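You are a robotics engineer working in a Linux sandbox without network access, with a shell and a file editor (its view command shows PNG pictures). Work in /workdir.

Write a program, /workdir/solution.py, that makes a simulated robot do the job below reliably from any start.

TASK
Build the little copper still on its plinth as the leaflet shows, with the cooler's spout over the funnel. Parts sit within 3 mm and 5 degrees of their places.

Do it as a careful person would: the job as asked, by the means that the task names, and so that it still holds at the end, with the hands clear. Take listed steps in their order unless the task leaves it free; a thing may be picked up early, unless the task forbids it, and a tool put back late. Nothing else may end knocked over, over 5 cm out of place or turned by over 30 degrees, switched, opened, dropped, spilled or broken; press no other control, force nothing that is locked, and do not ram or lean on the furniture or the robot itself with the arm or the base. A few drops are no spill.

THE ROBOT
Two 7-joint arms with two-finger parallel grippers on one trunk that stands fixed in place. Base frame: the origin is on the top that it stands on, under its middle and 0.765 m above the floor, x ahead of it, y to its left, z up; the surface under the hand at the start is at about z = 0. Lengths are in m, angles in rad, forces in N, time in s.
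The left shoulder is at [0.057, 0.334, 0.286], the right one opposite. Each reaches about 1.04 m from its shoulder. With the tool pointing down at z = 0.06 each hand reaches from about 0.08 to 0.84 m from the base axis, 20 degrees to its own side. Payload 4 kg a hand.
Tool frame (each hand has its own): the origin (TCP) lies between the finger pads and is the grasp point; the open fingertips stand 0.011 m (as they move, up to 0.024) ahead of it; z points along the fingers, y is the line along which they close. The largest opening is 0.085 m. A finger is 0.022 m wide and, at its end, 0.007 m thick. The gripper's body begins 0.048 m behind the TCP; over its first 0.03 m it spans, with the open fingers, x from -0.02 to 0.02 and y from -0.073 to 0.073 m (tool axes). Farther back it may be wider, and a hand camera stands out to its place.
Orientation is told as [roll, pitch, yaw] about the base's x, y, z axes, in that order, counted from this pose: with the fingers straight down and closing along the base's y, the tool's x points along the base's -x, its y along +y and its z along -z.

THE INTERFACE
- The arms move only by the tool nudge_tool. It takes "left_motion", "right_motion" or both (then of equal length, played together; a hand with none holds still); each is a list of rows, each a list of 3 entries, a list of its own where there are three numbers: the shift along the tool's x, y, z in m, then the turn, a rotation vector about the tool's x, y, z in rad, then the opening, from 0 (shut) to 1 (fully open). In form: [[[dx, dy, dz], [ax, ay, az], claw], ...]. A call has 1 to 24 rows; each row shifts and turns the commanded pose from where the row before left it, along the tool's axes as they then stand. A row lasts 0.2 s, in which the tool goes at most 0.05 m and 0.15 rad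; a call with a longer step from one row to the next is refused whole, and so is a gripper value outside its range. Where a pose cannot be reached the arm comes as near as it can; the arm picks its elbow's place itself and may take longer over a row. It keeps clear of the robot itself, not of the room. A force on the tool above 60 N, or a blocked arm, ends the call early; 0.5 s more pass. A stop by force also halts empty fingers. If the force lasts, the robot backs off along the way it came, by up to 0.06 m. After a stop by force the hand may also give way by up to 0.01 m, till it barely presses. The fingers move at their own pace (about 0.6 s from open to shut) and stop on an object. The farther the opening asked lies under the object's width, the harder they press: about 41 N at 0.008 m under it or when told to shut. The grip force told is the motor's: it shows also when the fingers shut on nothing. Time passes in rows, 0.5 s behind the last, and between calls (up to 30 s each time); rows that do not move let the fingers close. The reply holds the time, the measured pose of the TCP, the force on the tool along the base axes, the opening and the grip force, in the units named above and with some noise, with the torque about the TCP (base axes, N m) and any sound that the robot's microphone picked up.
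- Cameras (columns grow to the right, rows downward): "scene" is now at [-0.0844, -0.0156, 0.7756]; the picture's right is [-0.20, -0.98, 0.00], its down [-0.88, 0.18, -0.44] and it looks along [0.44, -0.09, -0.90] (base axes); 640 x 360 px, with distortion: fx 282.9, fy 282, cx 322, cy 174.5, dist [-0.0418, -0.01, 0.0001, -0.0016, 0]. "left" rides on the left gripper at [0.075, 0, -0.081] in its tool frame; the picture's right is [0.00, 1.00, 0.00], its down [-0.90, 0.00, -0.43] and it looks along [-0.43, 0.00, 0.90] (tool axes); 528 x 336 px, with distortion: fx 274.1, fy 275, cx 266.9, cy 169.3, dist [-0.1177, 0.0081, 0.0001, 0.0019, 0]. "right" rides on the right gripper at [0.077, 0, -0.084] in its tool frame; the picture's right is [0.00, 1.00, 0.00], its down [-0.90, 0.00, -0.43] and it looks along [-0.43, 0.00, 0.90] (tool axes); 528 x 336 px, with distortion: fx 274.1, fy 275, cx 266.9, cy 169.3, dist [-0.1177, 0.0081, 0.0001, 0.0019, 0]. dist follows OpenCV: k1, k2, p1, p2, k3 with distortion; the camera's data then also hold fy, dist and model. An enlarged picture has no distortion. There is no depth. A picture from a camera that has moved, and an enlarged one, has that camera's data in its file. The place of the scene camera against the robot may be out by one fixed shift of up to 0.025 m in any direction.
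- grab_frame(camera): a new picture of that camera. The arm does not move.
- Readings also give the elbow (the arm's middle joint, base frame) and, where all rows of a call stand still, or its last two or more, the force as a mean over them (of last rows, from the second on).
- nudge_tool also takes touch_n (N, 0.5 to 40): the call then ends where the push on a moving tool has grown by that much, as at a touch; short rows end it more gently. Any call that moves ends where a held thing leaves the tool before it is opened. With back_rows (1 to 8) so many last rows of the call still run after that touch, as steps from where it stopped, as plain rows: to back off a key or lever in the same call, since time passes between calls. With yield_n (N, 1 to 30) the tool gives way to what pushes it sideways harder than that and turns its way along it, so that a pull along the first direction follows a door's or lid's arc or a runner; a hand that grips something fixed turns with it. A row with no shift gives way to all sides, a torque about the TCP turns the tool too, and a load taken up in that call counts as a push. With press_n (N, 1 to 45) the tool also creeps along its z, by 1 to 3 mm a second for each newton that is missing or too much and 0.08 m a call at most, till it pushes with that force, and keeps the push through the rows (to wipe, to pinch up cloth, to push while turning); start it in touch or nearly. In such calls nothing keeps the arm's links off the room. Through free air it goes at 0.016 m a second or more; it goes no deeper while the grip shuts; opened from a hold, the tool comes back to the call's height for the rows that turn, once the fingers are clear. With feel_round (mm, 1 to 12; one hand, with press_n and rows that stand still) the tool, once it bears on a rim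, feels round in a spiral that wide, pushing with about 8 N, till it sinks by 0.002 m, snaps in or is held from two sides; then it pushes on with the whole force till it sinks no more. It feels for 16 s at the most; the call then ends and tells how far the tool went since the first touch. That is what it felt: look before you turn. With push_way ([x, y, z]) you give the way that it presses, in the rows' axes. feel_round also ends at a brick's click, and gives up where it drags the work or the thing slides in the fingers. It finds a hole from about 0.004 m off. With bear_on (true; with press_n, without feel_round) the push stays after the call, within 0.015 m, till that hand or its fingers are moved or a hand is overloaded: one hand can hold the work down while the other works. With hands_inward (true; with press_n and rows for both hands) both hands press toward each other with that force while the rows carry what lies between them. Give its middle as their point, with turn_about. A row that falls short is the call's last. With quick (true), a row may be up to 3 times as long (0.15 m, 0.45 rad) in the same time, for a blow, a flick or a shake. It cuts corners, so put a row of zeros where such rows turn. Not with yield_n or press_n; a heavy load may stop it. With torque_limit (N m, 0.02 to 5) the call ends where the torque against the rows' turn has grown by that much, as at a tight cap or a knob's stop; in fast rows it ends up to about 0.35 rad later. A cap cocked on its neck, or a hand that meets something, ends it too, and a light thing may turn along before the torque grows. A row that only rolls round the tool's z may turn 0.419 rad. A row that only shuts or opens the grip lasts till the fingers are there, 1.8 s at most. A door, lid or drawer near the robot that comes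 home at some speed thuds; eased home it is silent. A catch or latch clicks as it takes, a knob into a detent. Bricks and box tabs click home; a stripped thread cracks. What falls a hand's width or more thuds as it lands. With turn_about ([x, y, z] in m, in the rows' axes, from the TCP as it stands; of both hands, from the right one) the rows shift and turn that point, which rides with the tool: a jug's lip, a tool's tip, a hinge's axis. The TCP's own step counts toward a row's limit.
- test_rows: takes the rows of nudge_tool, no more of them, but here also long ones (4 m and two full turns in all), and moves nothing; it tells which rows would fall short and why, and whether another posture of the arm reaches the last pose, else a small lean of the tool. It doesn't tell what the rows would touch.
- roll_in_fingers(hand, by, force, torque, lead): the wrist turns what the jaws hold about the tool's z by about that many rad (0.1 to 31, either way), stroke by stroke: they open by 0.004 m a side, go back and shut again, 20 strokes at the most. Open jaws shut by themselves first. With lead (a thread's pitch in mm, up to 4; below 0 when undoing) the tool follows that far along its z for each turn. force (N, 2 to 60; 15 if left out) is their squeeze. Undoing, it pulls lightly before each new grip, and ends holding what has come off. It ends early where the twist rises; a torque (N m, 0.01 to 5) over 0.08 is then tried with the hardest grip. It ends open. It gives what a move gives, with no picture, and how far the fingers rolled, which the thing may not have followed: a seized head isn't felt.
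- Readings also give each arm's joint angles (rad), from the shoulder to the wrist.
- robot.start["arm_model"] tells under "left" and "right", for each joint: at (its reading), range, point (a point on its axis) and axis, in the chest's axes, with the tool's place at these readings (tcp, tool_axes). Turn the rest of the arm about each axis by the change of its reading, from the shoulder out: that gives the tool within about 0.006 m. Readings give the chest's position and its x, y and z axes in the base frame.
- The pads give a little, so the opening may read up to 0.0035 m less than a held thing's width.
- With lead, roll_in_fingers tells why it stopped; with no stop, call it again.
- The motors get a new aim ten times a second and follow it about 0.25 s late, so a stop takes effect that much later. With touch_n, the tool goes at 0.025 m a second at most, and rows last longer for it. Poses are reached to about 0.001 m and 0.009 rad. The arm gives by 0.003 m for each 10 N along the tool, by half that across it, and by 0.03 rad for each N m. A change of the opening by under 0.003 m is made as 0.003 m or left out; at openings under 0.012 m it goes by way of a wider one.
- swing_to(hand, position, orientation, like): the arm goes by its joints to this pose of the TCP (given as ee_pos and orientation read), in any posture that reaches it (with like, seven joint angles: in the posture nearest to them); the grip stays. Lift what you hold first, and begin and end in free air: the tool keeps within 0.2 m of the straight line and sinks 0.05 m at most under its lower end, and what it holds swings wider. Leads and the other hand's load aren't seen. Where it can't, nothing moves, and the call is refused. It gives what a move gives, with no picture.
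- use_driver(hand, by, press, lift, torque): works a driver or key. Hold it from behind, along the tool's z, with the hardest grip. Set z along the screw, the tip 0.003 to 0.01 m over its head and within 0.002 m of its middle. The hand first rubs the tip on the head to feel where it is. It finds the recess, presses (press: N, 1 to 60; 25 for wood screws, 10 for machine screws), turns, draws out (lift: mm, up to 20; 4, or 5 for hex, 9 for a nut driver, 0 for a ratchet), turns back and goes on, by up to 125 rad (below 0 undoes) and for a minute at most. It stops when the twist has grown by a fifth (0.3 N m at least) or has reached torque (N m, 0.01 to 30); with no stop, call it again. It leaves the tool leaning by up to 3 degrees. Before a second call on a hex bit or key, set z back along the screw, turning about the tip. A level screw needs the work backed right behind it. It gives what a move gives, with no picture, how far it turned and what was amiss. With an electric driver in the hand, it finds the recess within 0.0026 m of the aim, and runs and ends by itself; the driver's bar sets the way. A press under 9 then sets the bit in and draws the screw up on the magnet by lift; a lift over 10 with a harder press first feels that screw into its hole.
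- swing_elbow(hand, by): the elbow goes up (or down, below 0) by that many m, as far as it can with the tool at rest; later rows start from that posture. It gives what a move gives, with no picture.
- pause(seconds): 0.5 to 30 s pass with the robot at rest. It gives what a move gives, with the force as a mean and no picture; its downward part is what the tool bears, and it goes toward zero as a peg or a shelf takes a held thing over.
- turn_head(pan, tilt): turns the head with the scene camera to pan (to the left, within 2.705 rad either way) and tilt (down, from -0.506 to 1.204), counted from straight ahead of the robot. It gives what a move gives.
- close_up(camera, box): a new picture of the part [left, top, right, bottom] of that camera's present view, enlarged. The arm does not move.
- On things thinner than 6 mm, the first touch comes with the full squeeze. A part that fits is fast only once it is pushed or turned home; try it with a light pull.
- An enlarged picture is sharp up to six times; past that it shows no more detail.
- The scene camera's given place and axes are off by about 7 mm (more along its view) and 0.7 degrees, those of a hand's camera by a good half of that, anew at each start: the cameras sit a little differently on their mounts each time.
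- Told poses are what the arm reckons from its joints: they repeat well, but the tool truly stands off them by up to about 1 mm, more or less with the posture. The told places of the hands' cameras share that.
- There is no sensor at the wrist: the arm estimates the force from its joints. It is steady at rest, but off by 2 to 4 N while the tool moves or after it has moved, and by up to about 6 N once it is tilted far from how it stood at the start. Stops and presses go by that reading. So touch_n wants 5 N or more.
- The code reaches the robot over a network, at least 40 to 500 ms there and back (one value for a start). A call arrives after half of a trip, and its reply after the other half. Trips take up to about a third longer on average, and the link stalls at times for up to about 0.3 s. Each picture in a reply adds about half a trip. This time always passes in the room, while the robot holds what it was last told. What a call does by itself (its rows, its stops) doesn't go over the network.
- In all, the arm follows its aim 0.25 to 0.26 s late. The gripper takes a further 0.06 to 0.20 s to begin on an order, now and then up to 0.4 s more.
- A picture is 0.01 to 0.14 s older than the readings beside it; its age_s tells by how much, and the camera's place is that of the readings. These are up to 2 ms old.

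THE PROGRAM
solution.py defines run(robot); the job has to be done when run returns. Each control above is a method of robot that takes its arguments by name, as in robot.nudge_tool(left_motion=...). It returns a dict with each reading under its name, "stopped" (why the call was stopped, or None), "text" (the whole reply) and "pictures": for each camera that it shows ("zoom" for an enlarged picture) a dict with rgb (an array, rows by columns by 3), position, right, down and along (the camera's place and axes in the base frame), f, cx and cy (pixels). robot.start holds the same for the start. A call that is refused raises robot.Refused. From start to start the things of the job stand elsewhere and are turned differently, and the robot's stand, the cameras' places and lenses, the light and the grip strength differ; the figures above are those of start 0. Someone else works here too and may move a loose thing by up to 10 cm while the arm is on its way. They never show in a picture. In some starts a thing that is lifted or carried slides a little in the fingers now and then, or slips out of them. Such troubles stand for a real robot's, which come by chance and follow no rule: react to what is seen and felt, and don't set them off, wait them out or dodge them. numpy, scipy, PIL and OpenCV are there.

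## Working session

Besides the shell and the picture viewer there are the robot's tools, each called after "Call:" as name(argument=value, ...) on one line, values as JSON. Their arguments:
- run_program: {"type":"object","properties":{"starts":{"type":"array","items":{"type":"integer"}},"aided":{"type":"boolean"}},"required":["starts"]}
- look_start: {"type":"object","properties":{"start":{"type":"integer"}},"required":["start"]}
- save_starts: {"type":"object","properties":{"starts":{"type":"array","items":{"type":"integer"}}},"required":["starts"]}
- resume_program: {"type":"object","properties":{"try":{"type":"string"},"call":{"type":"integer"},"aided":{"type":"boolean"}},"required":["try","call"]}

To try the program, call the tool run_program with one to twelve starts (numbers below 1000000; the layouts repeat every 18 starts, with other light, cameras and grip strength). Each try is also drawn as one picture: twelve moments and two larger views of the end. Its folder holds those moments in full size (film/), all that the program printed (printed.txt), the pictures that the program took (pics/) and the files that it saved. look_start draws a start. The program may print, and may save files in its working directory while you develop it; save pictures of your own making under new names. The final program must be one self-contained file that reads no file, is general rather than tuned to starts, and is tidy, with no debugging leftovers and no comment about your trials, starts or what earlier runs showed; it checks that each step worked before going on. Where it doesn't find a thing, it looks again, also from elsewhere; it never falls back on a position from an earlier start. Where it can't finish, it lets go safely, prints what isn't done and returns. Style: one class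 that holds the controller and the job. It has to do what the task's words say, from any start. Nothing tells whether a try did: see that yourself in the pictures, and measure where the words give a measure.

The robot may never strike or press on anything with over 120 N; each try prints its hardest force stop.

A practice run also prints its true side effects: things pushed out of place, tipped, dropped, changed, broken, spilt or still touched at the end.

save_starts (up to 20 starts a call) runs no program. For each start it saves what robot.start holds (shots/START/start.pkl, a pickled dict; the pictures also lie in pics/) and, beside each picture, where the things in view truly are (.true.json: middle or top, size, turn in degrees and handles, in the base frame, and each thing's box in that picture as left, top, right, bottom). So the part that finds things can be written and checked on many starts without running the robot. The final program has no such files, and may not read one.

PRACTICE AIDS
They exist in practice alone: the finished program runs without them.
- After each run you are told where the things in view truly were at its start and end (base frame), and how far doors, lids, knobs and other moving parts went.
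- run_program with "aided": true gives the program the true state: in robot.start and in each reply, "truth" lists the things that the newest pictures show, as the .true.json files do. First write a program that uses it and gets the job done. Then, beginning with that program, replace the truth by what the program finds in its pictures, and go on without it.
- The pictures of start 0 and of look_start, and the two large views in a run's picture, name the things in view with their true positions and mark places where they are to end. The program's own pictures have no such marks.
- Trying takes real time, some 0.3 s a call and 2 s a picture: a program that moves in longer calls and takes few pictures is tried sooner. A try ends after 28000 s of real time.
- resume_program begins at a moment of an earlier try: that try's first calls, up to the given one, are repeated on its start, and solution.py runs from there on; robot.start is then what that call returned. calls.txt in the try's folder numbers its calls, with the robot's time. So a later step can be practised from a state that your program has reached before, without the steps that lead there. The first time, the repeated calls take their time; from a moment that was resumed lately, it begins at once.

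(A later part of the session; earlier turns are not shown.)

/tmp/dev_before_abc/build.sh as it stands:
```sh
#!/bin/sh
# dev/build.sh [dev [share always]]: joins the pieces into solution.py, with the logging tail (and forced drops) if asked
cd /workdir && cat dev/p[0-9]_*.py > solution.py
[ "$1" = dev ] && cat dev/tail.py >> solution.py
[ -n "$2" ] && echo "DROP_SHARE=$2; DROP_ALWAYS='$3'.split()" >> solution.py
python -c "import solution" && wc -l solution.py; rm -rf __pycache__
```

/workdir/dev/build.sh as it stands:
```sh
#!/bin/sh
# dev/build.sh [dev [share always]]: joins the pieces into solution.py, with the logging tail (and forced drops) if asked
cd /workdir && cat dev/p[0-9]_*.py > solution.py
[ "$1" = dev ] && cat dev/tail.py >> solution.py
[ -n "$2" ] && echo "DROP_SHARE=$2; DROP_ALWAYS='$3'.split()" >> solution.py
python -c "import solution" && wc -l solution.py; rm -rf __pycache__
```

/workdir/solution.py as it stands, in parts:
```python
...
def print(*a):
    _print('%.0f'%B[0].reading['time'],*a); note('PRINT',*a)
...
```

```bash
cd /workdir && for r in 031_start65 031_start68 031_start69; do echo == $r; grep -E "held pipe|LOWER pipe|seated pipe|PLAN pipe" runs/$r/log.txt | cut -c1-190; done; echo; grep -h "LOWER" runs/031_start6*/log.txt | awk '{print $4, $0}' | sed -E 's/^(\w+).*above (-?[0-9.]+).*/\1 \2/' | sort | awk '{a[$1]=a[$1]" "$2} END{for(k in a) print k, a[k]}'
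```

```text
== 031_start65
1265.4 c643 PLAN pipe right cost 0.2 w 11 open 27 lean 6>6 goal [284.73  13.2  169.2 ] real 2184
1313.6 c658  held pipe sup 0.39 n 270 [-0.12 -1.37 -0.12] [-0.44  0.01 -0.88] 
1323.6 c664  held pipe sup 0.54 n 259 [-0.06  0.74 -0.03] [0.11 0.34 0.45] 
1330.8 c669  LOWER pipe aside [-0.02  1.  ] above -0.2 lateral [0.13 1.6 ] F [ 0.2 -1.8 -1.7] 
1334.6 c673  seated pipe 1 sup 0.56 n 352 [ 0.82 -0.58 -0.  ] [ 0.06  0.14 -0.29] True 
== 031_start68
1087.6 c574 PLAN pipe right cost 0.2 w 11 open 27 lean 6>6 goal [302.47   5.3  169.26] real 1523
1128.9 c587  held pipe sup 0.67 n 189 [-0.07  0.06  0.06] [ 0.05 -0.16 -0.16] 
1135.7 c592  held pipe sup 0.65 n 189 [ 0.18 -0.11  0.01] [0.08 0.15 0.25] 
1143.1 c597  LOWER pipe aside [-0.2   0.07] above -0.3 lateral [-0.38 -0.08] F [-0.2  0.6  0.4] 
1146.9 c601  seated pipe 1 sup 0.59 n 299 [-0.17  0.42  0.  ] [ 0.05 -0.02  0.04] True 
== 031_start69
 829.0 c458 PLAN pipe right cost 0.2 w 11 open 27 lean 6>6 goal [346.03  -8.52 169.21] real 1236
 869.0 c471  held pipe sup 0.66 n 204 [ 0.3  -0.19  0.1 ] [-0.12 -0.14 -0.32] 
 875.5 c476  held pipe sup 0.61 n 204 [ 0.12  0.04 -0.02] [ 0.04  0.22 -0.08] 
 883.1 c481  LOWER pipe aside [-0.22 -0.45] above 0.2 lateral [ 0.16 -0.36] F [ 1.6 -2.   1.1] 
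 887.1 c485  seated pipe 1 sup 0.65 n 299 [-0.7  0.4  0. ] [-0.    0.02 -0.57] True 

wick  -0.5 0.2 0.5
column  -0.0 -0.5 1.0
funnel  -0.3 -0.4 0.4
tub  -0.3 -0.7 0.1
stove  0.3 0.3 0.6
pipe  -0.2 -0.3 0.2
basket  -0.1 -0.1 0.2
flask  -0.1 0.1 0.3
thermometer  -0.9 0.1 0.2
pedestal  -0.1 -0.4 -1.8 0.2
seal  -0.2 -0.9 -1.2
lamp  -0.1 -0.3 0.1
head  -0.0 -0.4 -0.8
coil  -0.0 -0.2 -0.6 -0.8 -1.0
boiler  0.2 0.5 0.8
```

View /workdir/runs/031_start65/film.png

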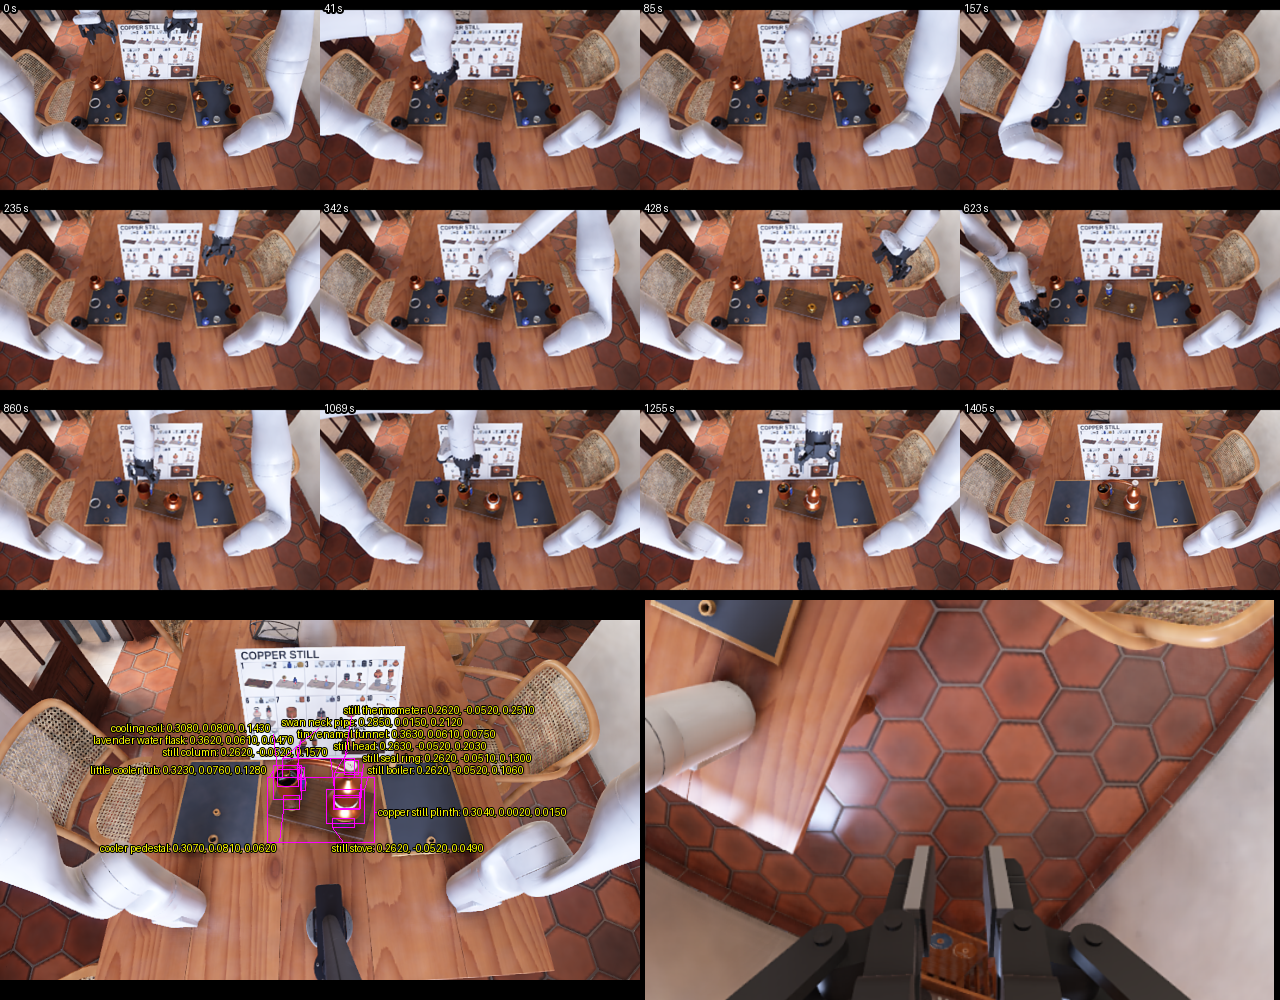

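```bash
cd /workdir && dev/build.sh && cp solution.py /tmp/clean_b.py && tail -5 solution.py && grep -c "pickle\|open(" solution.py; python -m pyflakes solution.py 2>/dev/null | head
```

```text
1876 solution.py
        print("Not built in: " + ", ".join(left) if left else "The still is built.")


def run(robot):
    StillBuilder(robot).build()
0
```

Call:
run_program(starts=[70,71,72,73,74,75])

```text
start 70: the program ran to its end; ended at 867 s after 516 calls; force stops 0; side effects: none; picture: runs/032_start70/film.png
truly, at the start (base frame, m): copper still plinth middle [0.279, 0.009, 0.015], turned -97.0 degrees; spirit lamp middle [0.223, 0.226, 0.019], turned -93.0 degrees; wick holder middle [0.195, 0.277, 0.023], turned -90.0 degrees; still stove middle [0.202, 0.344, 0.035], turned -46.0 degrees; still boiler middle [0.426, 0.378, 0.046], turned -63.0 degrees; still seal ring middle [0.314, 0.399, 0.013], turned 170.0 degrees; still column middle [0.313, 0.203, 0.031], turned 38.0 degrees; lavender basket middle [0.413, 0.226, 0.034], turned -93.0 degrees; still head middle [0.331, -0.204, 0.038], turned -91.0 degrees; lavender water flask middle [0.22, -0.18, 0.033], turned -58.0 degrees; tiny enamel funnel middle [0.204, -0.248, 0.023], turned 109.0 degrees; cooler pedestal middle [0.175, -0.381, 0.048], turned 164.0 degrees; little cooler tub middle [0.277, -0.392, 0.042], turned 23.0 degrees; cooling coil middle [0.271, -0.272, 0.045], turned -91.0 degrees; swan neck pipe middle [0.414, -0.279, 0.051], turned -91.0 degrees; still thermometer middle [0.317, 0.304, 0.02], turned 78.0 degrees
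truly, at the end (base frame, m): copper still plinth middle [0.279, 0.009, 0.015], turned -97.0 degrees; still stove middle [0.308, 0.071, 0.049], turned -53.0 degrees; still boiler middle [0.308, 0.071, 0.106], turned -72.0 degrees; still seal ring middle [0.309, 0.071, 0.13], turned 164.0 degrees; still column middle [0.309, 0.071, 0.157], turned 32.0 degrees; lavender basket middle [0.308, 0.07, 0.169], turned -100.0 degrees; still head middle [0.308, 0.071, 0.203], turned -98.0 degrees; lavender water flask middle [0.234, -0.062, 0.047], turned -64.0 degrees; tiny enamel funnel middle [0.235, -0.062, 0.075], turned 111.0 degrees; cooler pedestal middle [0.293, -0.069, 0.062], turned 156.0 degrees; little cooler tub middle [0.276, -0.067, 0.128], turned -96.0 degrees; cooling coil middle [0.293, -0.068, 0.143], turned -97.0 degrees; swan neck pipe middle [0.3, 0.001, 0.212], turned -97.0 degrees; still thermometer middle [0.309, 0.071, 0.251], turned 132.0 degrees
The still is built.

start 71: the program ran to its end; ended at 1026 s after 562 calls; force stops 0; side effects: none; picture: runs/032_start71/film.png
truly, at the start (base frame, m): copper still plinth middle [0.275, 0.054, 0.015], turned -91.0 degrees; spirit lamp middle [0.299, 0.318, 0.019], turned -89.0 degrees; wick holder middle [0.204, 0.337, 0.023], turned -91.0 degrees; still stove middle [0.158, 0.405, 0.032], turned 89.0 degrees; still boiler middle [0.428, 0.379, 0.046], turned 138.0 degrees; still seal ring middle [0.301, 0.413, 0.013], turned -91.0 degrees; still column middle [0.292, 0.242, 0.031], turned 142.0 degrees; lavender basket middle [0.405, 0.244, 0.034], turned -128.0 degrees; still head middle [0.158, -0.127, 0.035], turned 114.0 degrees; lavender water flask middle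 [0.256, -0.125, 0.033], turned 76.0 degrees; tiny enamel funnel middle [0.189, -0.219, 0.023], turned -91.0 degrees; cooler pedestal middle [0.17, -0.286, 0.048], turned 157.0 degrees; little cooler tub middle [0.324, -0.372, 0.036], turned 34.0 degrees; cooling coil middle [0.303, -0.222, 0.045], turned 164.0 degrees; swan neck pipe middle [0.414, -0.229, 0.051], turned -91.0 degrees; still thermometer middle [0.247, 0.339, 0.02], turned 73.0 degrees
truly, at the end (base frame, m): copper still plinth middle [0.275, 0.054, 0.015], turned -91.0 degrees; still stove middle [0.298, 0.119, 0.049], turned 91.0 degrees; still boiler middle [0.299, 0.119, 0.106], turned 137.0 degrees; still seal ring middle [0.299, 0.118, 0.13], turned -94.0 degrees; still column middle [0.299, 0.119, 0.157], turned 141.0 degrees; lavender basket middle [0.298, 0.118, 0.169], turned -129.0 degrees; still head middle [0.298, 0.119, 0.203], turned 104.0 degrees; lavender water flask middle [0.238, -0.02, 0.047], turned 75.0 degrees; tiny enamel funnel middle [0.237, -0.02, 0.075], turned -96.0 degrees; cooler pedestal middle [0.295, -0.021, 0.062], turned 157.0 degrees; little cooler tub middle [0.279, -0.021, 0.128], turned -91.0 degrees; cooling coil middle [0.295, -0.022, 0.143], turned -91.0 degrees; swan neck pipe middle [0.296, 0.049, 0.212], turned -92.0 degrees; still thermometer middle [0.298, 0.119, 0.251], turned 138.0 degrees
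the stove seems to have been moved
The still is built.

start 72: the program ran to its end; ended at 943 s after 523 calls; force stops 0; side effects: none; picture: runs/032_start72/film.png
truly, at the start (base frame, m): copper still plinth middle [0.284, 0.018, 0.015], turned -90.0 degrees; spirit lamp middle [0.205, 0.21, 0.019], turned -91.0 degrees; wick holder middle [0.178, 0.275, 0.023], turned -150.0 degrees; still stove middle [0.197, 0.354, 0.035], turned -48.0 degrees; still boiler middle [0.428, 0.383, 0.046], turned -51.0 degrees; still seal ring middle [0.297, 0.357, 0.013], turned -91.0 degrees; still column middle [0.296, 0.223, 0.031], turned 93.0 degrees; lavender basket middle [0.369, 0.21, 0.034], turned 48.0 degrees; still head middle [0.353, -0.252, 0.038], turned -97.0 degrees; lavender water flask middle [0.167, -0.247, 0.033], turned 78.0 degrees; tiny enamel funnel middle [0.306, -0.161, 0.015], turned 137.0 degrees; cooler pedestal middle [0.194, -0.347, 0.048], turned -91.0 degrees; little cooler tub middle [0.314, -0.353, 0.042], turned -76.0 degrees; cooling coil middle [0.254, -0.258, 0.045], turned 172.0 degrees; swan neck pipe middle [0.414, -0.279, 0.051], turned -91.0 degrees; still thermometer middle [0.46, 0.282, 0.012], turned -93.0 degrees
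truly, at the end (base frame, m): copper still plinth middle [0.284, 0.018, 0.015], turned -90.0 degrees; still stove middle [0.305, 0.084, 0.049], turned -48.0 degrees; still boiler middle [0.305, 0.084, 0.106], turned -51.0 degrees; still seal ring middle [0.305, 0.083, 0.13], turned -91.0 degrees; still column middle [0.305, 0.083, 0.157], turned 93.0 degrees; lavender basket middle [0.305, 0.083, 0.169], turned 49.0 degrees; still head middle [0.305, 0.084, 0.203], turned -96.0 degrees; lavender water flask middle [0.248, -0.057, 0.047], turned 79.0 degrees; tiny enamel funnel middle [0.248, -0.057, 0.075], turned 137.0 degrees; cooler pedestal middle [0.306, -0.057, 0.062], turned -91.0 degrees; little cooler tub middle [0.29, -0.056, 0.129], turned -90.0 degrees; cooling coil middle [0.306, -0.055, 0.143], turned -90.0 degrees; swan neck pipe middle [0.306, 0.014, 0.212], turned -90.0 degrees; still thermometer middle [0.306, 0.084, 0.251], turned -167.0 degrees
The still is built.

start 73: the program ran to its end; ended at 1016 s after 513 calls; force stops 0; side effects: none; picture: runs/032_start73/film.png
truly, at the start (base frame, m): copper still plinth middle [0.281, -0.007, 0.015], turned -88.0 degrees; spirit lamp middle [0.205, 0.21, 0.019], turned -91.0 degrees; wick holder middle [0.25, 0.3, 0.023], turned 175.0 degrees; still stove middle [0.208, 0.359, 0.035], turned -91.0 degrees; still boiler middle [0.45, 0.312, 0.046], turned -31.0 degrees; still seal ring middle [0.309, 0.396, 0.012], turned 21.0 degrees; still column middle [0.297, 0.209, 0.031], turned -91.0 degrees; lavender basket middle [0.395, 0.215, 0.034], turned -91.0 degrees; still head middle [0.354, -0.224, 0.038], turned 85.0 degrees; lavender water flask middle [0.263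, -0.209, 0.033], turned 100.0 degrees; tiny enamel funnel middle [0.151, -0.262, 0.015], turned 23.0 degrees; cooler pedestal middle [0.194, -0.347, 0.048], turned -91.0 degrees; little cooler tub middle [0.312, -0.381, 0.042], turned 47.0 degrees; cooling coil middle [0.271, -0.272, 0.045], turned -91.0 degrees; swan neck pipe middle [0.414, -0.279, 0.051], turned -91.0 degrees; still thermometer middle [0.294, 0.268, 0.02], turned -14.0 degrees
truly, at the end (base frame, m): copper still plinth middle [0.281, -0.007, 0.015], turned -88.0 degrees; still stove middle [0.301, 0.059, 0.049], turned -90.0 degrees; still boiler middle [0.3, 0.06, 0.106], turned -29.0 degrees; still seal ring middle [0.3, 0.06, 0.13], turned -6.0 degrees; still column middle [0.301, 0.06, 0.157], turned -89.0 degrees; lavender basket middle [0.3, 0.06, 0.169], turned -89.0 degrees; still head middle [0.301, 0.059, 0.203], turned 87.0 degrees; lavender water flask middle [0.247, -0.082, 0.047], turned 101.0 degrees; tiny enamel funnel middle [0.246, -0.082, 0.075], turned 19.0 degrees; cooler pedestal middle [0.305, -0.081, 0.062], turned -89.0 degrees; little cooler tub middle [0.289, -0.082, 0.128], turned -88.0 degrees; cooling coil middle [0.305, -0.08, 0.143], turned -88.0 degrees; swan neck pipe middle [0.303, -0.011, 0.212], turned -89.0 degrees; still thermometer middle [0.301, 0.059, 0.251], turned 78.0 degrees
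The still is built.

start 74: the program ran to its end; ended at 1071 s after 537 calls; force stops 0; side effects: none; picture: runs/032_start74/film.png
truly, at the start (base frame, m): copper still plinth middle [0.275, 0.004, 0.015], turned -91.0 degrees; spirit lamp middle [0.164, 0.223, 0.018], turned -109.0 degrees; wick holder middle [0.229, 0.261, 0.023], turned 41.0 degrees; still stove middle [0.183, 0.395, 0.032], turned -60.0 degrees; still boiler middle [0.427, 0.404, 0.043], turned -33.0 degrees; still seal ring middle [0.298, 0.357, 0.013], turned -91.0 degrees; still column middle [0.319, 0.185, 0.031], turned -114.0 degrees; lavender basket middle [0.402, 0.25, 0.034], turned -177.0 degrees; still head middle [0.349, -0.21, 0.038], turned 99.0 degrees; lavender water flask middle [0.268, -0.141, 0.028], turned -75.0 degrees; tiny enamel funnel middle [0.166, -0.217, 0.023], turned -46.0 degrees; cooler pedestal middle [0.211, -0.384, 0.048], turned -138.0 degrees; little cooler tub middle [0.314, -0.354, 0.042], turned -76.0 degrees; cooling coil middle [0.271, -0.272, 0.045], turned -91.0 degrees; swan neck pipe middle [0.414, -0.279, 0.051], turned -91.0 degrees; still thermometer middle [0.276, 0.282, 0.02], turned -91.0 degrees
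truly, at the end (base frame, m): copper still plinth middle [0.275, 0.004, 0.015], turned -91.0 degrees; still stove middle [0.299, 0.068, 0.049], turned -61.0 degrees; still boiler middle [0.299, 0.068, 0.106], turned -36.0 degrees; still seal ring middle [0.299, 0.068, 0.13], turned -92.0 degrees; still column middle [0.299, 0.068, 0.157], turned -116.0 degrees; lavender basket middle [0.298, 0.068, 0.169], turned -178.0 degrees; still head middle [0.298, 0.069, 0.203], turned 98.0 degrees; lavender water flask middle [0.237, -0.071, 0.047], turned -39.0 degrees; tiny enamel funnel middle [0.238, -0.071, 0.075], turned -48.0 degrees; cooler pedestal middle [0.295, -0.071, 0.062], turned -140.0 degrees; little cooler tub middle [0.279, -0.071, 0.129], turned -92.0 degrees; cooling coil middle [0.295, -0.07, 0.143], turned -91.0 degrees; swan neck pipe middle [0.297, 0.0, 0.212], turned -91.0 degrees; still thermometer middle [0.299, 0.069, 0.251], turned -3.0 degrees
The still is built.

start 75: the program ran to its end; ended at 1141 s after 642 calls; force stops 0; side effects: none; picture: runs/032_start75/film.png
truly, at the start (base frame, m): copper still plinth middle [0.275, -0.046, 0.015], turned -91.0 degrees; spirit lamp middle [0.218, 0.126, 0.019], turned -145.0 degrees; wick holder middle [0.194, 0.213, 0.023], turned 149.0 degrees; still stove middle [0.202, 0.357, 0.033], turned -142.0 degrees; still boiler middle [0.449, 0.297, 0.046], turned 10.0 degrees; still seal ring middle [0.297, 0.307, 0.013], turned -91.0 degrees; still column middle [0.297, 0.159, 0.031], turned -91.0 degrees; lavender basket middle [0.367, 0.191, 0.034], turned -96.0 degrees; still head middle [0.237, -0.241, 0.038], turned 68.0 degrees; lavender water flask middle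 [0.121, -0.24, 0.018], turned -87.0 degrees; tiny enamel funnel middle [0.189, -0.319, 0.023], turned -91.0 degrees; cooler pedestal middle [0.205, -0.475, 0.022], turned -9.0 degrees; little cooler tub middle [0.352, -0.314, 0.042], turned -3.0 degrees; cooling coil middle [0.271, -0.322, 0.045], turned -91.0 degrees; swan neck pipe middle [0.414, -0.329, 0.051], turned -91.0 degrees; still thermometer middle [0.172, 0.271, 0.02], turned -57.0 degrees
truly, at the end (base frame, m): copper still plinth middle [0.275, -0.046, 0.015], turned -91.0 degrees; still stove middle [0.298, 0.018, 0.049], turned -143.0 degrees; still boiler middle [0.298, 0.018, 0.106], turned 8.0 degrees; still seal ring middle [0.299, 0.018, 0.13], turned -92.0 degrees; still column middle [0.299, 0.018, 0.157], turned -93.0 degrees; lavender basket middle [0.299, 0.018, 0.169], turned -98.0 degrees; still head middle [0.299, 0.018, 0.203], turned 64.0 degrees; lavender water flask middle [0.238, -0.12, 0.047], turned 155.0 degrees; tiny enamel funnel middle [0.237, -0.12, 0.075], turned -92.0 degrees; cooler pedestal middle [0.296, -0.122, 0.062], turned 2.0 degrees; little cooler tub middle [0.28, -0.121, 0.128], turned -91.0 degrees; cooling coil middle [0.297, -0.121, 0.143], turned -91.0 degrees; swan neck pipe middle [0.298, -0.052, 0.212], turned -91.0 degrees; still thermometer middle [0.299, 0.018, 0.251], turned -6.0 degrees
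the coil slipped out of the fingers
The still is built.
```

Call:
run_program(starts=[76,77,78,79,80,81])

```text
start 76: the program ran to its end; ended at 1289 s after 648 calls; force stops 0; side effects: none; picture: runs/033_start76/film.png
truly, at the start (base frame, m): copper still plinth middle [0.278, -0.109, 0.015], turned -89.0 degrees; spirit lamp middle [0.205, 0.11, 0.019], turned -91.0 degrees; wick holder middle [0.175, 0.2, 0.023], turned 158.0 degrees; still stove middle [0.165, 0.279, 0.032], turned -62.0 degrees; still boiler middle [0.426, 0.278, 0.046], turned 167.0 degrees; still seal ring middle [0.3, 0.246, 0.013], turned -79.0 degrees; still column middle [0.297, 0.109, 0.031], turned -91.0 degrees; lavender basket middle [0.395, 0.095, 0.034], turned 20.0 degrees; still head middle [0.331, -0.304, 0.038], turned -91.0 degrees; lavender water flask middle [0.151, -0.224, 0.018], turned 15.0 degrees; tiny enamel funnel middle [0.208, -0.414, 0.023], turned -173.0 degrees; little cooler tub middle [0.314, -0.453, 0.042], turned -76.0 degrees; cooling coil middle [0.259, -0.345, 0.045], turned 86.0 degrees; swan neck pipe middle [0.414, -0.379, 0.051], turned -91.0 degrees; still thermometer middle [0.276, 0.182, 0.02], turned -91.0 degrees; little copper still leaflet middle [0.545, -0.102, 0.133], turned -90.0 degrees
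truly, at the end (base frame, m): copper still plinth middle [0.278, -0.109, 0.015], turned -89.0 degrees; still stove middle [0.298, -0.043, 0.049], turned -75.0 degrees; still boiler middle [0.298, -0.042, 0.106], turned 173.0 degrees; still seal ring middle [0.298, -0.042, 0.13], turned -77.0 degrees; still column middle [0.298, -0.042, 0.157], turned -89.0 degrees; lavender basket middle [0.299, -0.042, 0.169], turned 24.0 degrees; still head middle [0.299, -0.042, 0.203], turned -95.0 degrees; lavender water flask middle [0.244, -0.185, 0.047], turned -18.0 degrees; tiny enamel funnel middle [0.243, -0.186, 0.075], turned -171.0 degrees; cooler pedestal middle [0.302, -0.184, 0.062], turned -170.0 degrees; little cooler tub middle [0.286, -0.184, 0.129], turned -89.0 degrees; cooling coil middle [0.302, -0.184, 0.143], turned -87.0 degrees; swan neck pipe middle [0.3, -0.113, 0.212], turned -88.0 degrees; still thermometer middle [0.298, -0.042, 0.251], turned 16.0 degrees; right little copper still parts board middle [0.299, -0.377, 0.035], turned -91.0 degrees
the right hand finds no free way
The still is built.

start 77: the program ran to its end; ended at 991 s after 580 calls; force stops 0; side effects: none; picture: runs/033_start77/film.png
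truly, at the start (base frame, m): copper still plinth middle [0.277, 0.019, 0.015], turned -84.0 degrees; spirit lamp middle [0.212, 0.228, 0.019], turned -91.0 degrees; wick holder middle [0.18, 0.288, 0.023], turned -145.0 degrees; still stove middle [0.196, 0.376, 0.035], turned -108.0 degrees; still boiler middle [0.392, 0.399, 0.046], turned -63.0 degrees; still seal ring middle [0.278, 0.364, 0.013], turned 8.0 degrees; still column middle [0.466, 0.292, 0.029], turned 96.0 degrees; lavender basket middle [0.386, 0.266, 0.034], turned -157.0 degrees; still head middle [0.331, -0.204, 0.038], turned -91.0 degrees; lavender water flask middle [0.247, -0.192, 0.033], turned 54.0 degrees; tiny enamel funnel middle [0.137, -0.308, 0.011], turned 68.0 degrees; cooler pedestal middle [0.198, -0.425, 0.022], turned -164.0 degrees; little cooler tub middle [0.319, -0.39, 0.043], turned 149.0 degrees; cooling coil middle [0.146, -0.195, 0.042], turned 89.0 degrees; swan neck pipe middle [0.414, -0.279, 0.051], turned -91.0 degrees; still thermometer middle [0.326, 0.296, 0.02], turned -85.0 degrees
truly, at the end (base frame, m): copper still plinth middle [0.277, 0.019, 0.015], turned -84.0 degrees; still stove middle [0.293, 0.086, 0.049], turned -101.0 degrees; still boiler middle [0.293, 0.086, 0.106], turned -57.0 degrees; still seal ring middle [0.294, 0.086, 0.13], turned 14.0 degrees; still column middle [0.294, 0.086, 0.157], turned 102.0 degrees; lavender basket middle [0.294, 0.086, 0.169], turned -150.0 degrees; still head middle [0.294, 0.086, 0.203], turned -84.0 degrees; lavender water flask middle [0.249, -0.059, 0.047], turned 60.0 degrees; tiny enamel funnel middle [0.25, -0.059, 0.075], turned 105.0 degrees; cooler pedestal middle [0.307, -0.053, 0.062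], turned 106.0 degrees; little cooler tub middle [0.291, -0.054, 0.128], turned -84.0 degrees; cooling coil middle [0.306, -0.053, 0.143], turned -83.0 degrees; swan neck pipe middle [0.299, 0.017, 0.212], turned -85.0 degrees; still thermometer middle [0.294, 0.087, 0.251], turned 0.0 degrees
the pipe slipped out of the fingers
The still is built.

start 78: the program ran to its end; ended at 859 s after 508 calls; force stops 0; side effects: none; picture: runs/033_start78/film.png
truly, at the start (base frame, m): copper still plinth middle [0.275, 0.004, 0.015], turned -91.0 degrees; spirit lamp middle [0.281, 0.401, 0.017], turned -58.0 degrees; wick holder middle [0.193, 0.261, 0.023], turned -161.0 degrees; still stove middle [0.208, 0.359, 0.035], turned -91.0 degrees; still boiler middle [0.412, 0.409, 0.042], turned -151.0 degrees; still seal ring middle [0.4, 0.175, 0.013], turned 164.0 degrees; still column middle [0.297, 0.209, 0.031], turned -91.0 degrees; lavender basket middle [0.441, 0.257, 0.034], turned 102.0 degrees; still head middle [0.328, -0.195, 0.038], turned -94.0 degrees; lavender water flask middle [0.163, -0.171, 0.033], turned 38.0 degrees; tiny enamel funnel middle [0.33, -0.26, 0.023], turned -176.0 degrees; cooler pedestal middle [0.184, -0.332, 0.048], turned -94.0 degrees; little cooler tub middle [0.29, -0.374, 0.042], turned 63.0 degrees; cooling coil middle [0.232, -0.197, 0.045], turned 106.0 degrees; swan neck pipe middle [0.407, -0.275, 0.051], turned -94.0 degrees; still thermometer middle [0.344, 0.267, 0.02], turned -20.0 degrees
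truly, at the end (base frame, m): copper still plinth middle [0.275, 0.004, 0.015], turned -91.0 degrees; spirit lamp middle [0.298, 0.069, 0.033], turned -84.0 degrees; still stove middle [0.298, 0.068, 0.049], turned -77.0 degrees; still boiler middle [0.298, 0.068, 0.106], turned -152.0 degrees; still seal ring middle [0.299, 0.069, 0.13], turned 163.0 degrees; still column middle [0.298, 0.069, 0.157], turned -92.0 degrees; lavender basket middle [0.299, 0.069, 0.169], turned 101.0 degrees; still head middle [0.299, 0.069, 0.203], turned -95.0 degrees; lavender water flask middle [0.238, -0.071, 0.047], turned 36.0 degrees; tiny enamel funnel middle [0.238, -0.07, 0.075], turned -178.0 degrees; cooler pedestal middle [0.295, -0.071, 0.062], turned -95.0 degrees; little cooler tub middle [0.279, -0.071, 0.129], turned -91.0 degrees; cooling coil middle [0.296, -0.072, 0.143], turned -91.0 degrees; swan neck pipe middle [0.297, -0.002, 0.212], turned -91.0 degrees; still thermometer middle [0.298, 0.068, 0.251], turned 68.0 degrees
The still is built.

start 79: the program ran to its end; ended at 821 s after 499 calls; force stops 0; side effects: none; picture: runs/033_start79/film.png
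truly, at the start (base frame, m): copper still plinth middle [0.275, -0.096, 0.015], turned -91.0 degrees; spirit lamp middle [0.184, 0.14, 0.019], turned 17.0 degrees; wick holder middle [0.323, 0.203, 0.023], turned -175.0 degrees; still stove middle [0.162, 0.279, 0.032], turned 50.0 degrees; still boiler middle [0.435, 0.281, 0.046], turned 82.0 degrees; still seal ring middle [0.294, 0.287, 0.013], turned 131.0 degrees; still column middle [0.271, 0.098, 0.031], turned 174.0 degrees; lavender basket middle [0.366, 0.14, 0.034], turned 88.0 degrees; still head middle [0.331, -0.304, 0.038], turned -91.0 degrees; lavender water flask middle [0.229, -0.272, 0.033], turned 66.0 degrees; tiny enamel funnel middle [0.351, -0.386, 0.023], turned -142.0 degrees; cooler pedestal middle [0.208, -0.482, 0.048], turned 78.0 degrees; little cooler tub middle [0.308, -0.476, 0.042], turned 33.0 degrees; cooling coil middle [0.234, -0.374, 0.045], turned 0.0 degrees; swan neck pipe middle [0.414, -0.379, 0.051], turned -91.0 degrees; still thermometer middle [0.407, 0.078, 0.02], turned 10.0 degrees
truly, at the end (base frame, m): copper still plinth middle [0.275, -0.096, 0.015], turned -91.0 degrees; wick holder middle [0.297, -0.031, 0.049], turned -168.0 degrees; still stove middle [0.298, -0.031, 0.049], turned 64.0 degrees; still boiler middle [0.298, -0.031, 0.106], turned 80.0 degrees; still seal ring middle [0.298, -0.03, 0.13], turned 129.0 degrees; still column middle [0.298, -0.031, 0.157], turned 173.0 degrees; lavender basket middle [0.298, -0.031, 0.169], turned 86.0 degrees; still head middle [0.298, -0.031, 0.203], turned -92.0 degrees; lavender water flask middle [0.238, -0.17, 0.047], turned 65.0 degrees; tiny enamel funnel middle [0.238, -0.17, 0.075], turned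 -142.0 degrees; cooler pedestal middle [0.295, -0.171, 0.062], turned 76.0 degrees; little cooler tub middle [0.28, -0.171, 0.128], turned -91.0 degrees; cooling coil middle [0.295, -0.172, 0.143], turned -91.0 degrees; swan neck pipe middle [0.296, -0.101, 0.212], turned -91.0 degrees; still thermometer middle [0.297, -0.031, 0.251], turned -37.0 degrees; right little copper still parts board middle [0.299, -0.377, 0.035], turned -91.0 degrees
The still is built.

start 80: the program ran to its end; ended at 879 s after 508 calls; force stops 0; side effects: none; picture: runs/033_start80/film.png
truly, at the start (base frame, m): copper still plinth middle [0.274, 0.06, 0.015], turned -97.0 degrees; spirit lamp middle [0.223, 0.258, 0.019], turned -90.0 degrees; wick holder middle [0.188, 0.311, 0.023], turned 126.0 degrees; still stove middle [0.2, 0.392, 0.035], turned 158.0 degrees; still boiler middle [0.447, 0.388, 0.046], turned -180.0 degrees; still seal ring middle [0.312, 0.407, 0.013], turned -90.0 degrees; still column middle [0.338, 0.33, 0.031], turned -79.0 degrees; lavender basket middle [0.395, 0.249, 0.034], turned -136.0 degrees; still head middle [0.331, -0.154, 0.038], turned -91.0 degrees; lavender water flask middle [0.253, -0.124, 0.033], turned 155.0 degrees; tiny enamel funnel middle [0.151, -0.229, 0.015], turned 161.0 degrees; cooler pedestal middle [0.194, -0.297, 0.048], turned -91.0 degrees; little cooler tub middle [0.314, -0.304, 0.042], turned -76.0 degrees; cooling coil middle [0.237, -0.208, 0.045], turned -9.0 degrees; swan neck pipe middle [0.414, -0.229, 0.051], turned -91.0 degrees; still thermometer middle [0.236, 0.316, 0.02], turned -25.0 degrees
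truly, at the end (base frame, m): copper still plinth middle [0.274, 0.06, 0.015], turned -97.0 degrees; still stove middle [0.303, 0.121, 0.049], turned 150.0 degrees; still boiler middle [0.303, 0.121, 0.106], turned 173.0 degrees; still seal ring middle [0.304, 0.121, 0.13], turned -97.0 degrees; still column middle [0.304, 0.121, 0.157], turned -87.0 degrees; lavender basket middle [0.304, 0.121, 0.169], turned -143.0 degrees; still head middle [0.304, 0.121, 0.203], turned -98.0 degrees; lavender water flask middle [0.228, -0.01, 0.047], turned 147.0 degrees; tiny enamel funnel middle [0.228, -0.01, 0.075], turned 166.0 degrees; cooler pedestal middle [0.286, -0.017, 0.062], turned -98.0 degrees; little cooler tub middle [0.27, -0.015, 0.128], turned -98.0 degrees; cooling coil middle [0.285, -0.017, 0.143], turned -96.0 degrees; swan neck pipe middle [0.295, 0.052, 0.212], turned -98.0 degrees; still thermometer middle [0.304, 0.121, 0.251], turned 42.0 degrees
The still is built.

start 81: the program ran to its end; ended at 993 s after 546 calls; force stops 0; side effects: none; picture: runs/033_start81/film.png
truly, at the start (base frame, m): copper still plinth middle [0.275, -0.096, 0.015], turned -91.0 degrees; spirit lamp middle [0.378, 0.232, 0.019], turned -27.0 degrees; wick holder middle [0.215, 0.177, 0.023], turned -84.0 degrees; still stove middle [0.182, 0.246, 0.035], turned -79.0 degrees; still boiler middle [0.471, 0.289, 0.042], turned -168.0 degrees; still seal ring middle [0.293, 0.272, 0.013], turned -102.0 degrees; still column middle [0.349, 0.094, 0.031], turned -67.0 degrees; lavender basket middle [0.415, 0.134, 0.034], turned -84.0 degrees; still head middle [0.331, -0.304, 0.038], turned -91.0 degrees; lavender water flask middle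 [0.218, -0.295, 0.033], turned 72.0 degrees; tiny enamel funnel middle [0.157, -0.249, 0.011], turned -58.0 degrees; little cooler tub middle [0.296, -0.466, 0.042], turned 0.0 degrees; cooling coil middle [0.271, -0.372, 0.045], turned -91.0 degrees; swan neck pipe middle [0.414, -0.379, 0.051], turned -91.0 degrees; still thermometer middle [0.289, 0.186, 0.02], turned -84.0 degrees; little copper still leaflet middle [0.59, -0.064, 0.133], turned -83.0 degrees
truly, at the end (base frame, m): copper still plinth middle [0.275, -0.096, 0.015], turned -91.0 degrees; spirit lamp middle [0.298, -0.031, 0.033], turned -28.0 degrees; still stove middle [0.298, -0.031, 0.049], turned -80.0 degrees; still boiler middle [0.298, -0.031, 0.106], turned -170.0 degrees; still seal ring middle [0.299, -0.031, 0.13], turned -103.0 degrees; still column middle [0.298, -0.031, 0.157], turned -68.0 degrees; lavender basket middle [0.298, -0.03, 0.169], turned -86.0 degrees; still head middle [0.298, -0.032, 0.203], turned -92.0 degrees; lavender water flask middle [0.237, -0.17, 0.047], turned 71.0 degrees; tiny enamel funnel middle [0.238, -0.17, 0.075], turned -31.0 degrees; cooler pedestal middle [0.295, -0.171, 0.062], turned 3.0 degrees; little cooler tub middle [0.279, -0.172, 0.128], turned -91.0 degrees; cooling coil middle [0.295, -0.173, 0.143], turned -92.0 degrees; swan neck pipe middle [0.296, -0.102, 0.212], turned -91.0 degrees; still thermometer middle [0.298, -0.032, 0.251], turned 19.0 degrees; right little copper still parts board middle [0.299, -0.377, 0.035], turned -91.0 degrees
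the tub seems to have been moved
The still is built.
```

```bash
cd /workdir && cat > /tmp/meas.py <<'EOF'
import numpy as np
# start: plinth(x,y,yaw); still-axis parts: stove boiler seal column basket head thermometer; flask funnel; pedestal; tub(x,y,yaw); coil; pipe
D={
70:((279,9,-97),[(308,71),(308,71),(309,71),(309,71),(308,70),(308,71),(309,71)],[(234,-62),(235,-62)],(293,-69),(276,-67,-96),(293,-68,-97),(300,1,-97)),
71:((275,54,-91),[(298,119),(299,119),(299,118),(299,119),(298,118),(298,119),(298,119)],[(238,-20),(237,-20)],(295,-21),(279,-21,-91),(295,-22,-91),(296,49,-92)),
72:((284,18,-90),[(305,84),(305,84),(305,83),(305,83),(305,83),(305,84),(306,84)],[(248,-57),(248,-57)],(306,-57),(290,-56,-90),(306,-55,-90),(306,14,-90)),
73:((281,-7,-88),[(301,59),(300,60),(300,60),(301,60),(300,60),(301,59),(301,59)],[(247,-82),(246,-82)],(305,-81),(289,-82,-88),(305,-80,-88),(303,-11,-89)),
74:((275,4,-91),[(299,68),(299,68),(299,68),(299,68),(298,68),(298,69),(299,69)],[(237,-71),(238,-71)],(295,-71),(279,-71,-92),(295,-70,-91),(297,0,-91)),
75:((275,-46,-91),[(298,18),(298,18),(299,18),(299,18),(299,18),(299,18),(299,18)],[(238,-120),(237,-120)],(296,-122),(280,-121,-91),(297,-121,-91),(298,-52,-91)),
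76:((278,-109,-89),[(298,-43),(298,-42),(298,-42),(298,-42),(299,-42),(299,-42),(298,-42)],[(244,-185),(243,-186)],(302,-184),(286,-184,-89),(302,-184,-87),(300,-113,-88)),
77:((277,19,-84),[(293,86),(293,86),(294,86),(294,86),(294,86),(294,86),(294,87)],[(249,-59),(250,-59)],(307,-53),(291,-54,-84),(306,-53,-83),(299,17,-85)),
78:((275,4,-91),[(298,68),(298,68),(299,69),(298,69),(299,69),(299,69),(298,68)],[(238,-71),(238,-70)],(295,-71),(279,-71,-91),(296,-72,-91),(297,-2,-91)),
79:((275,-96,-91),[(298,-31),(298,-31),(298,-30),(298,-31),(298,-31),(298,-31),(297,-31)],[(238,-170),(238,-170)],(295,-171),(280,-171,-91),(295,-172,-91),(296,-101,-91)),
80:((274,60,-97),[(303,121),(303,121),(304,121),(304,121),(304,121),(304,121),(304,121)],[(228,-10),(228,-10)],(286,-17),(270,-15,-98),(285,-17,-96),(295,52,-98)),
81:((275,-96,-91),[(298,-31),(298,-31),(299,-31),(298,-31),(298,-30),(298,-32),(298,-32)],[(237,-170),(238,-170)],(295,-171),(279,-172,-91),(295,-173,-92),(296,-102,-91)),
}
for s,(p,ax,fl,ped,tub,coil,pipe) in D.items():
    a=np.radians(p[2]); R=np.array([[np.cos(a),-np.sin(a)],[np.sin(a),np.cos(a)]]); at=lambda x,y:np.array(p[:2])+R@[x,y]
    e=lambda q,n:np.linalg.norm(np.array(q[:2])-n)
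    d=[max(e(q,at(-65,22)) for q in ax),max(e(q,at(75,-36)) for q in fl),e(ped,at(75,22)),e(tub,at(75,6)),e(coil,at(75,22)),e(pipe,at(5,22))]
    print(s,'mm',np.round(d,1),'deg',[q[2]-p[2] for q in (tub,coil,pipe)])
EOF
python /tmp/meas.py; cmp solution.py /tmp/clean_b.py && echo same; ls runs/033_start77/pics | tail -4; for r in runs/032_* runs/033_*; do echo $r: $(cat $r/printed.txt | tr '\n' '|'); done
```

```text
70 mm [1.1 1.3 1.6 0.8 1.3 0.4] deg [1, 0, 0]
71 mm [1.1 0.8 0.8 0.7 0.9 1. ] deg [0, 0, -1]
72 mm [1.4 0.  0.  1.  2.  1. ] deg [0, 0, 0]
73 mm [1.5 2.  0.6 0.7 1.3 0.3] deg [0, 0, -1]
74 mm [1.1 0.9 0.8 0.7 1.5 1.4] deg [-1, 0, 0]
75 mm [1.1 0.8 0.7 0.3 1.4 1.3] deg [0, 0, 0]
76 mm [1.8 1.4 0.8 0.7 0.8 0.6] deg [0, 2, 1]
77 mm [2.2 1.  0.4 1.  0.8 0.8] deg [0, 1, -1]
78 mm [1.  0.7 0.8 0.7 0.7 0.6] deg [0, 0, 0]
79 mm [1.4 0.5 0.8 0.3 0.9 1. ] deg [0, 0, 0]
80 mm [1.1 1.1 0.7 0.8 1.7 0.4] deg [-1, 1, -1]
81 mm [1.4 0.8 0.8 1.1 1.8 1.1] deg [0, -1, 0]
same
623_zoom.json
623_zoom.png
625_zoom.json
625_zoom.png
runs/032_start70: The still is built.|
runs/032_start71: the stove seems to have been moved|The still is built.|
runs/032_start72: The still is built.|
runs/032_start73: The still is built.|
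runs/032_start74: The still is built.|
runs/032_start75: the coil slipped out of the fingers|The still is built.|
runs/033_start76: the right hand finds no free way|The still is built.|
runs/033_start77: the pipe slipped out of the fingers|The still is built.|
runs/033_start78: The still is built.|
runs/033_start79: The still is built.|
runs/033_start80: The still is built.|
runs/033_start81: the tub seems to have been moved|The still is built.|
```

```bash
cd /workdir && python - <<'EOF'
import glob,cv2,numpy as np
ims=[]
for r in sorted(glob.glob('runs/032_*')+glob.glob('runs/033_*')):
    f=sorted(glob.glob(r+'/pics/*_zoom.png'),key=lambda s:int(s.split('/')[-1].split('_')[0]))[-2]
    im=cv2.resize(cv2.imread(f),(480,305)); cv2.putText(im,r[-2:],(6,24),0,0.8,(0,255,255),2); ims.append(im)
cv2.imwrite('/tmp/ends.png',np.vstack([np.hstack(ims[i:i+3]) for i in range(0,12,3)]))
EOF
grep -n -i "start [0-9]\|trial\|debug\|earlier run\|TODO" solution.py; grep -n "#" solution.py | cut -c1-170 | head -60
```

```text
1076:        trial = poses[:1] if shape.round else poses
1077:        gaps = [gaps_to([(shape, np.eye(4))], to_world(shifted(trial, -trial[:, :3, 2] * back), hand.skin), hand.room * share)
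25:# ---------------------------------------------------------------- geometry
95:# ------------------------------------------------------------------ bodies
96:# A body gives its signed distance from points, the edges that it shows to an
97:# eye (points with tangents), and points on its surface.
271:# ------------------------------------------------------------ model fitting
272:# A view is a picture with its camera's pose (x right, y down, z along), the
273:# products of its colour gradients, and the things that may hide others in it.
278:FLOORS = (0, 8 * MM, 22 * MM)  # the table, a tray's mat, the plinth
280:ARM_SPREAD, ARM_OFFSET = [0.4 * MM] * 3 + [0.001] * 3, [0.7 * MM] * 3  # from view to view, and common to an arm's views
386:    if shape.telltale:  # its spin is read from that piece alone
513:# ----------------------------------------------------------------- the kit
514:# A part's frame has its origin under its middle and z up, as it stands in the
515:# still. grips lists the cylinders (foot, top, radius) that the pads may hold,
516:# and slack is how far its height in the fingers may be off.
601:RESTING_TILTS = {  # degrees at which a part can be left on the table; from some it then sinks onto its side or face
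606:PIPE_STAND = pose_of((115 * MM, 0, 8 * MM), UP * -90 * DEG)  # in the bushes of the cooler tray
607:FURNITURE = {  # where to look for its centre
613:# The parts in the leaflet's order: how far each slides in, then the things that
614:# take it, each with a point of its own and the point of the part that meets it.
634:# ------------------------------------------------------------------ search
635:# Templates of a shape's edges are slid over the pictures, each laid onto one
636:# level plane, a tile of the table at a time.
644:STAGES = (UPRIGHT, 5 * MM), (LYING, 3 * MM), (ANYHOW, 5 * MM), (ANYHOW, 24 * MM)  # posture, and on what height
851:            if stage[0] != UPRIGHT or "tray" not in name:  # an upright part may stand in a tray's bush
871:# ---------------------------------------------------------- arms and hands
987:# ---------------------------------------------------------------- planning
1000:CRUISE = 0.105  # clears any loose part, wherever it has been put
1310:# ------------------------------------------------------------------ the job
1312:# Looks of the left hand, mirrored for the right: the spot (x, y), the tool's yaw and pitch (degrees), the distance.
1337:            mount[1, 3] = 0  # the camera rides midway between the fingers
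1343:    # Moving
1426:    # Seeing
1609:    # Handling
1679:            self.go(view.hand, self.aim[view.hand])  # empty fingers shut meanwhile
1804:    # The job
```

View /tmp/ends.png

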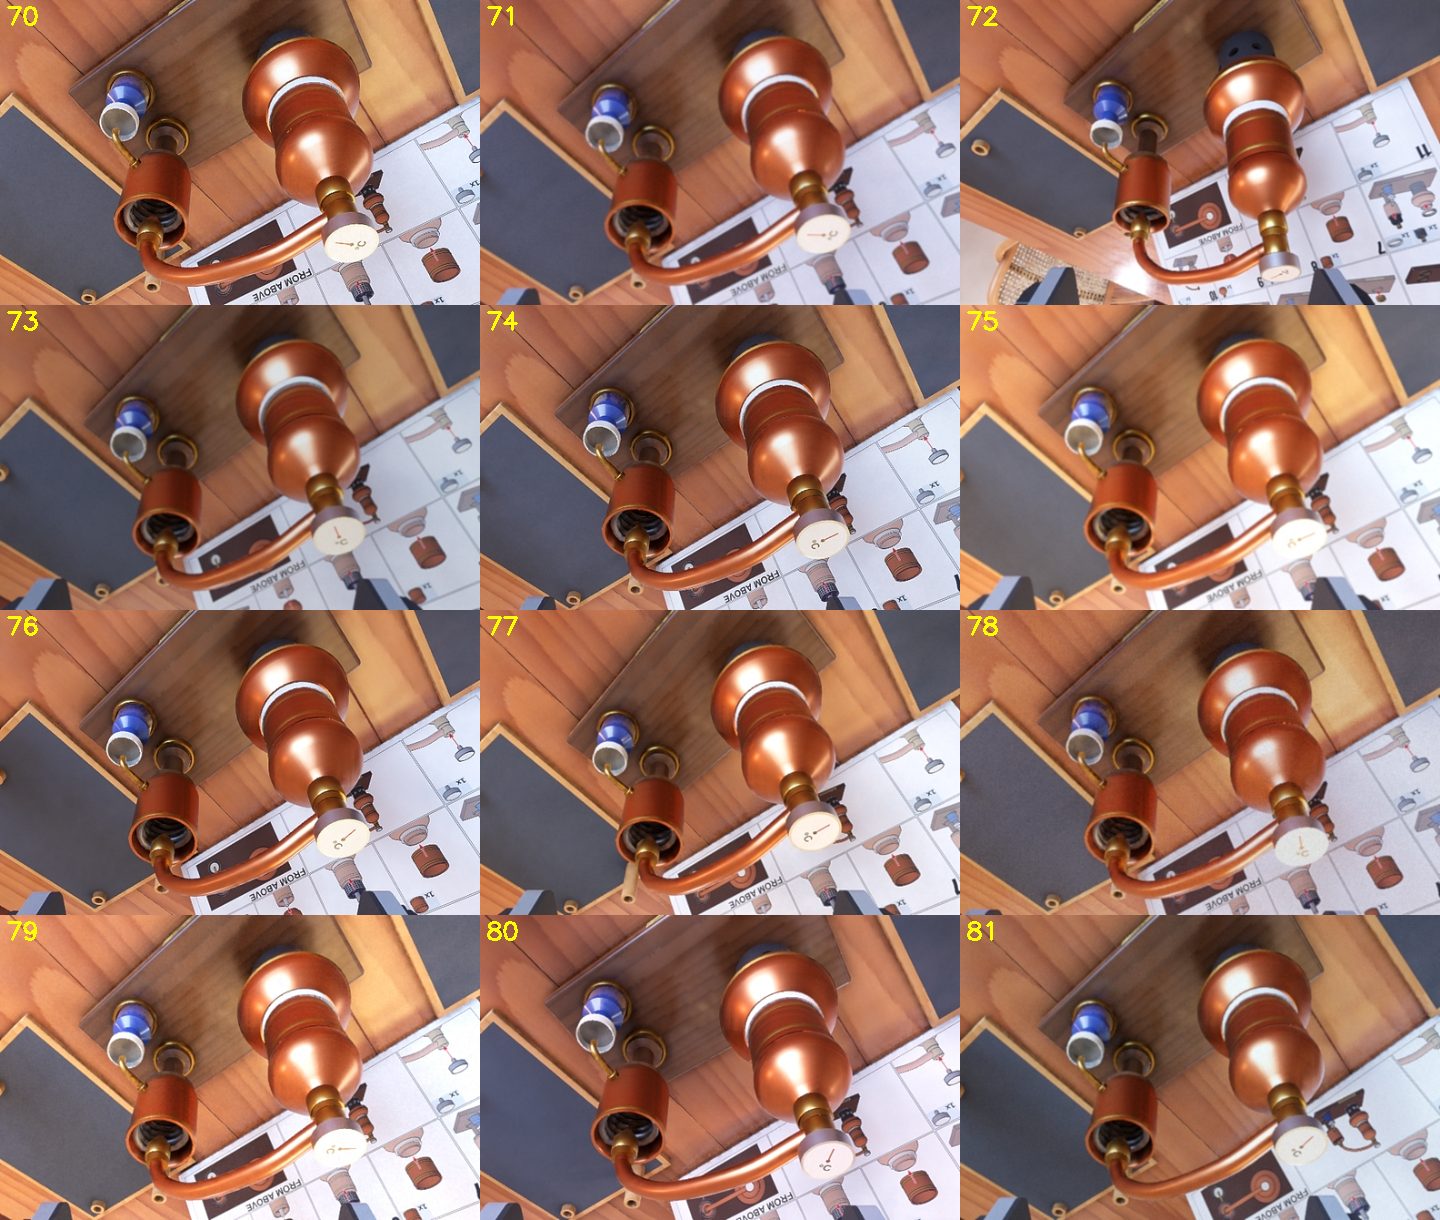

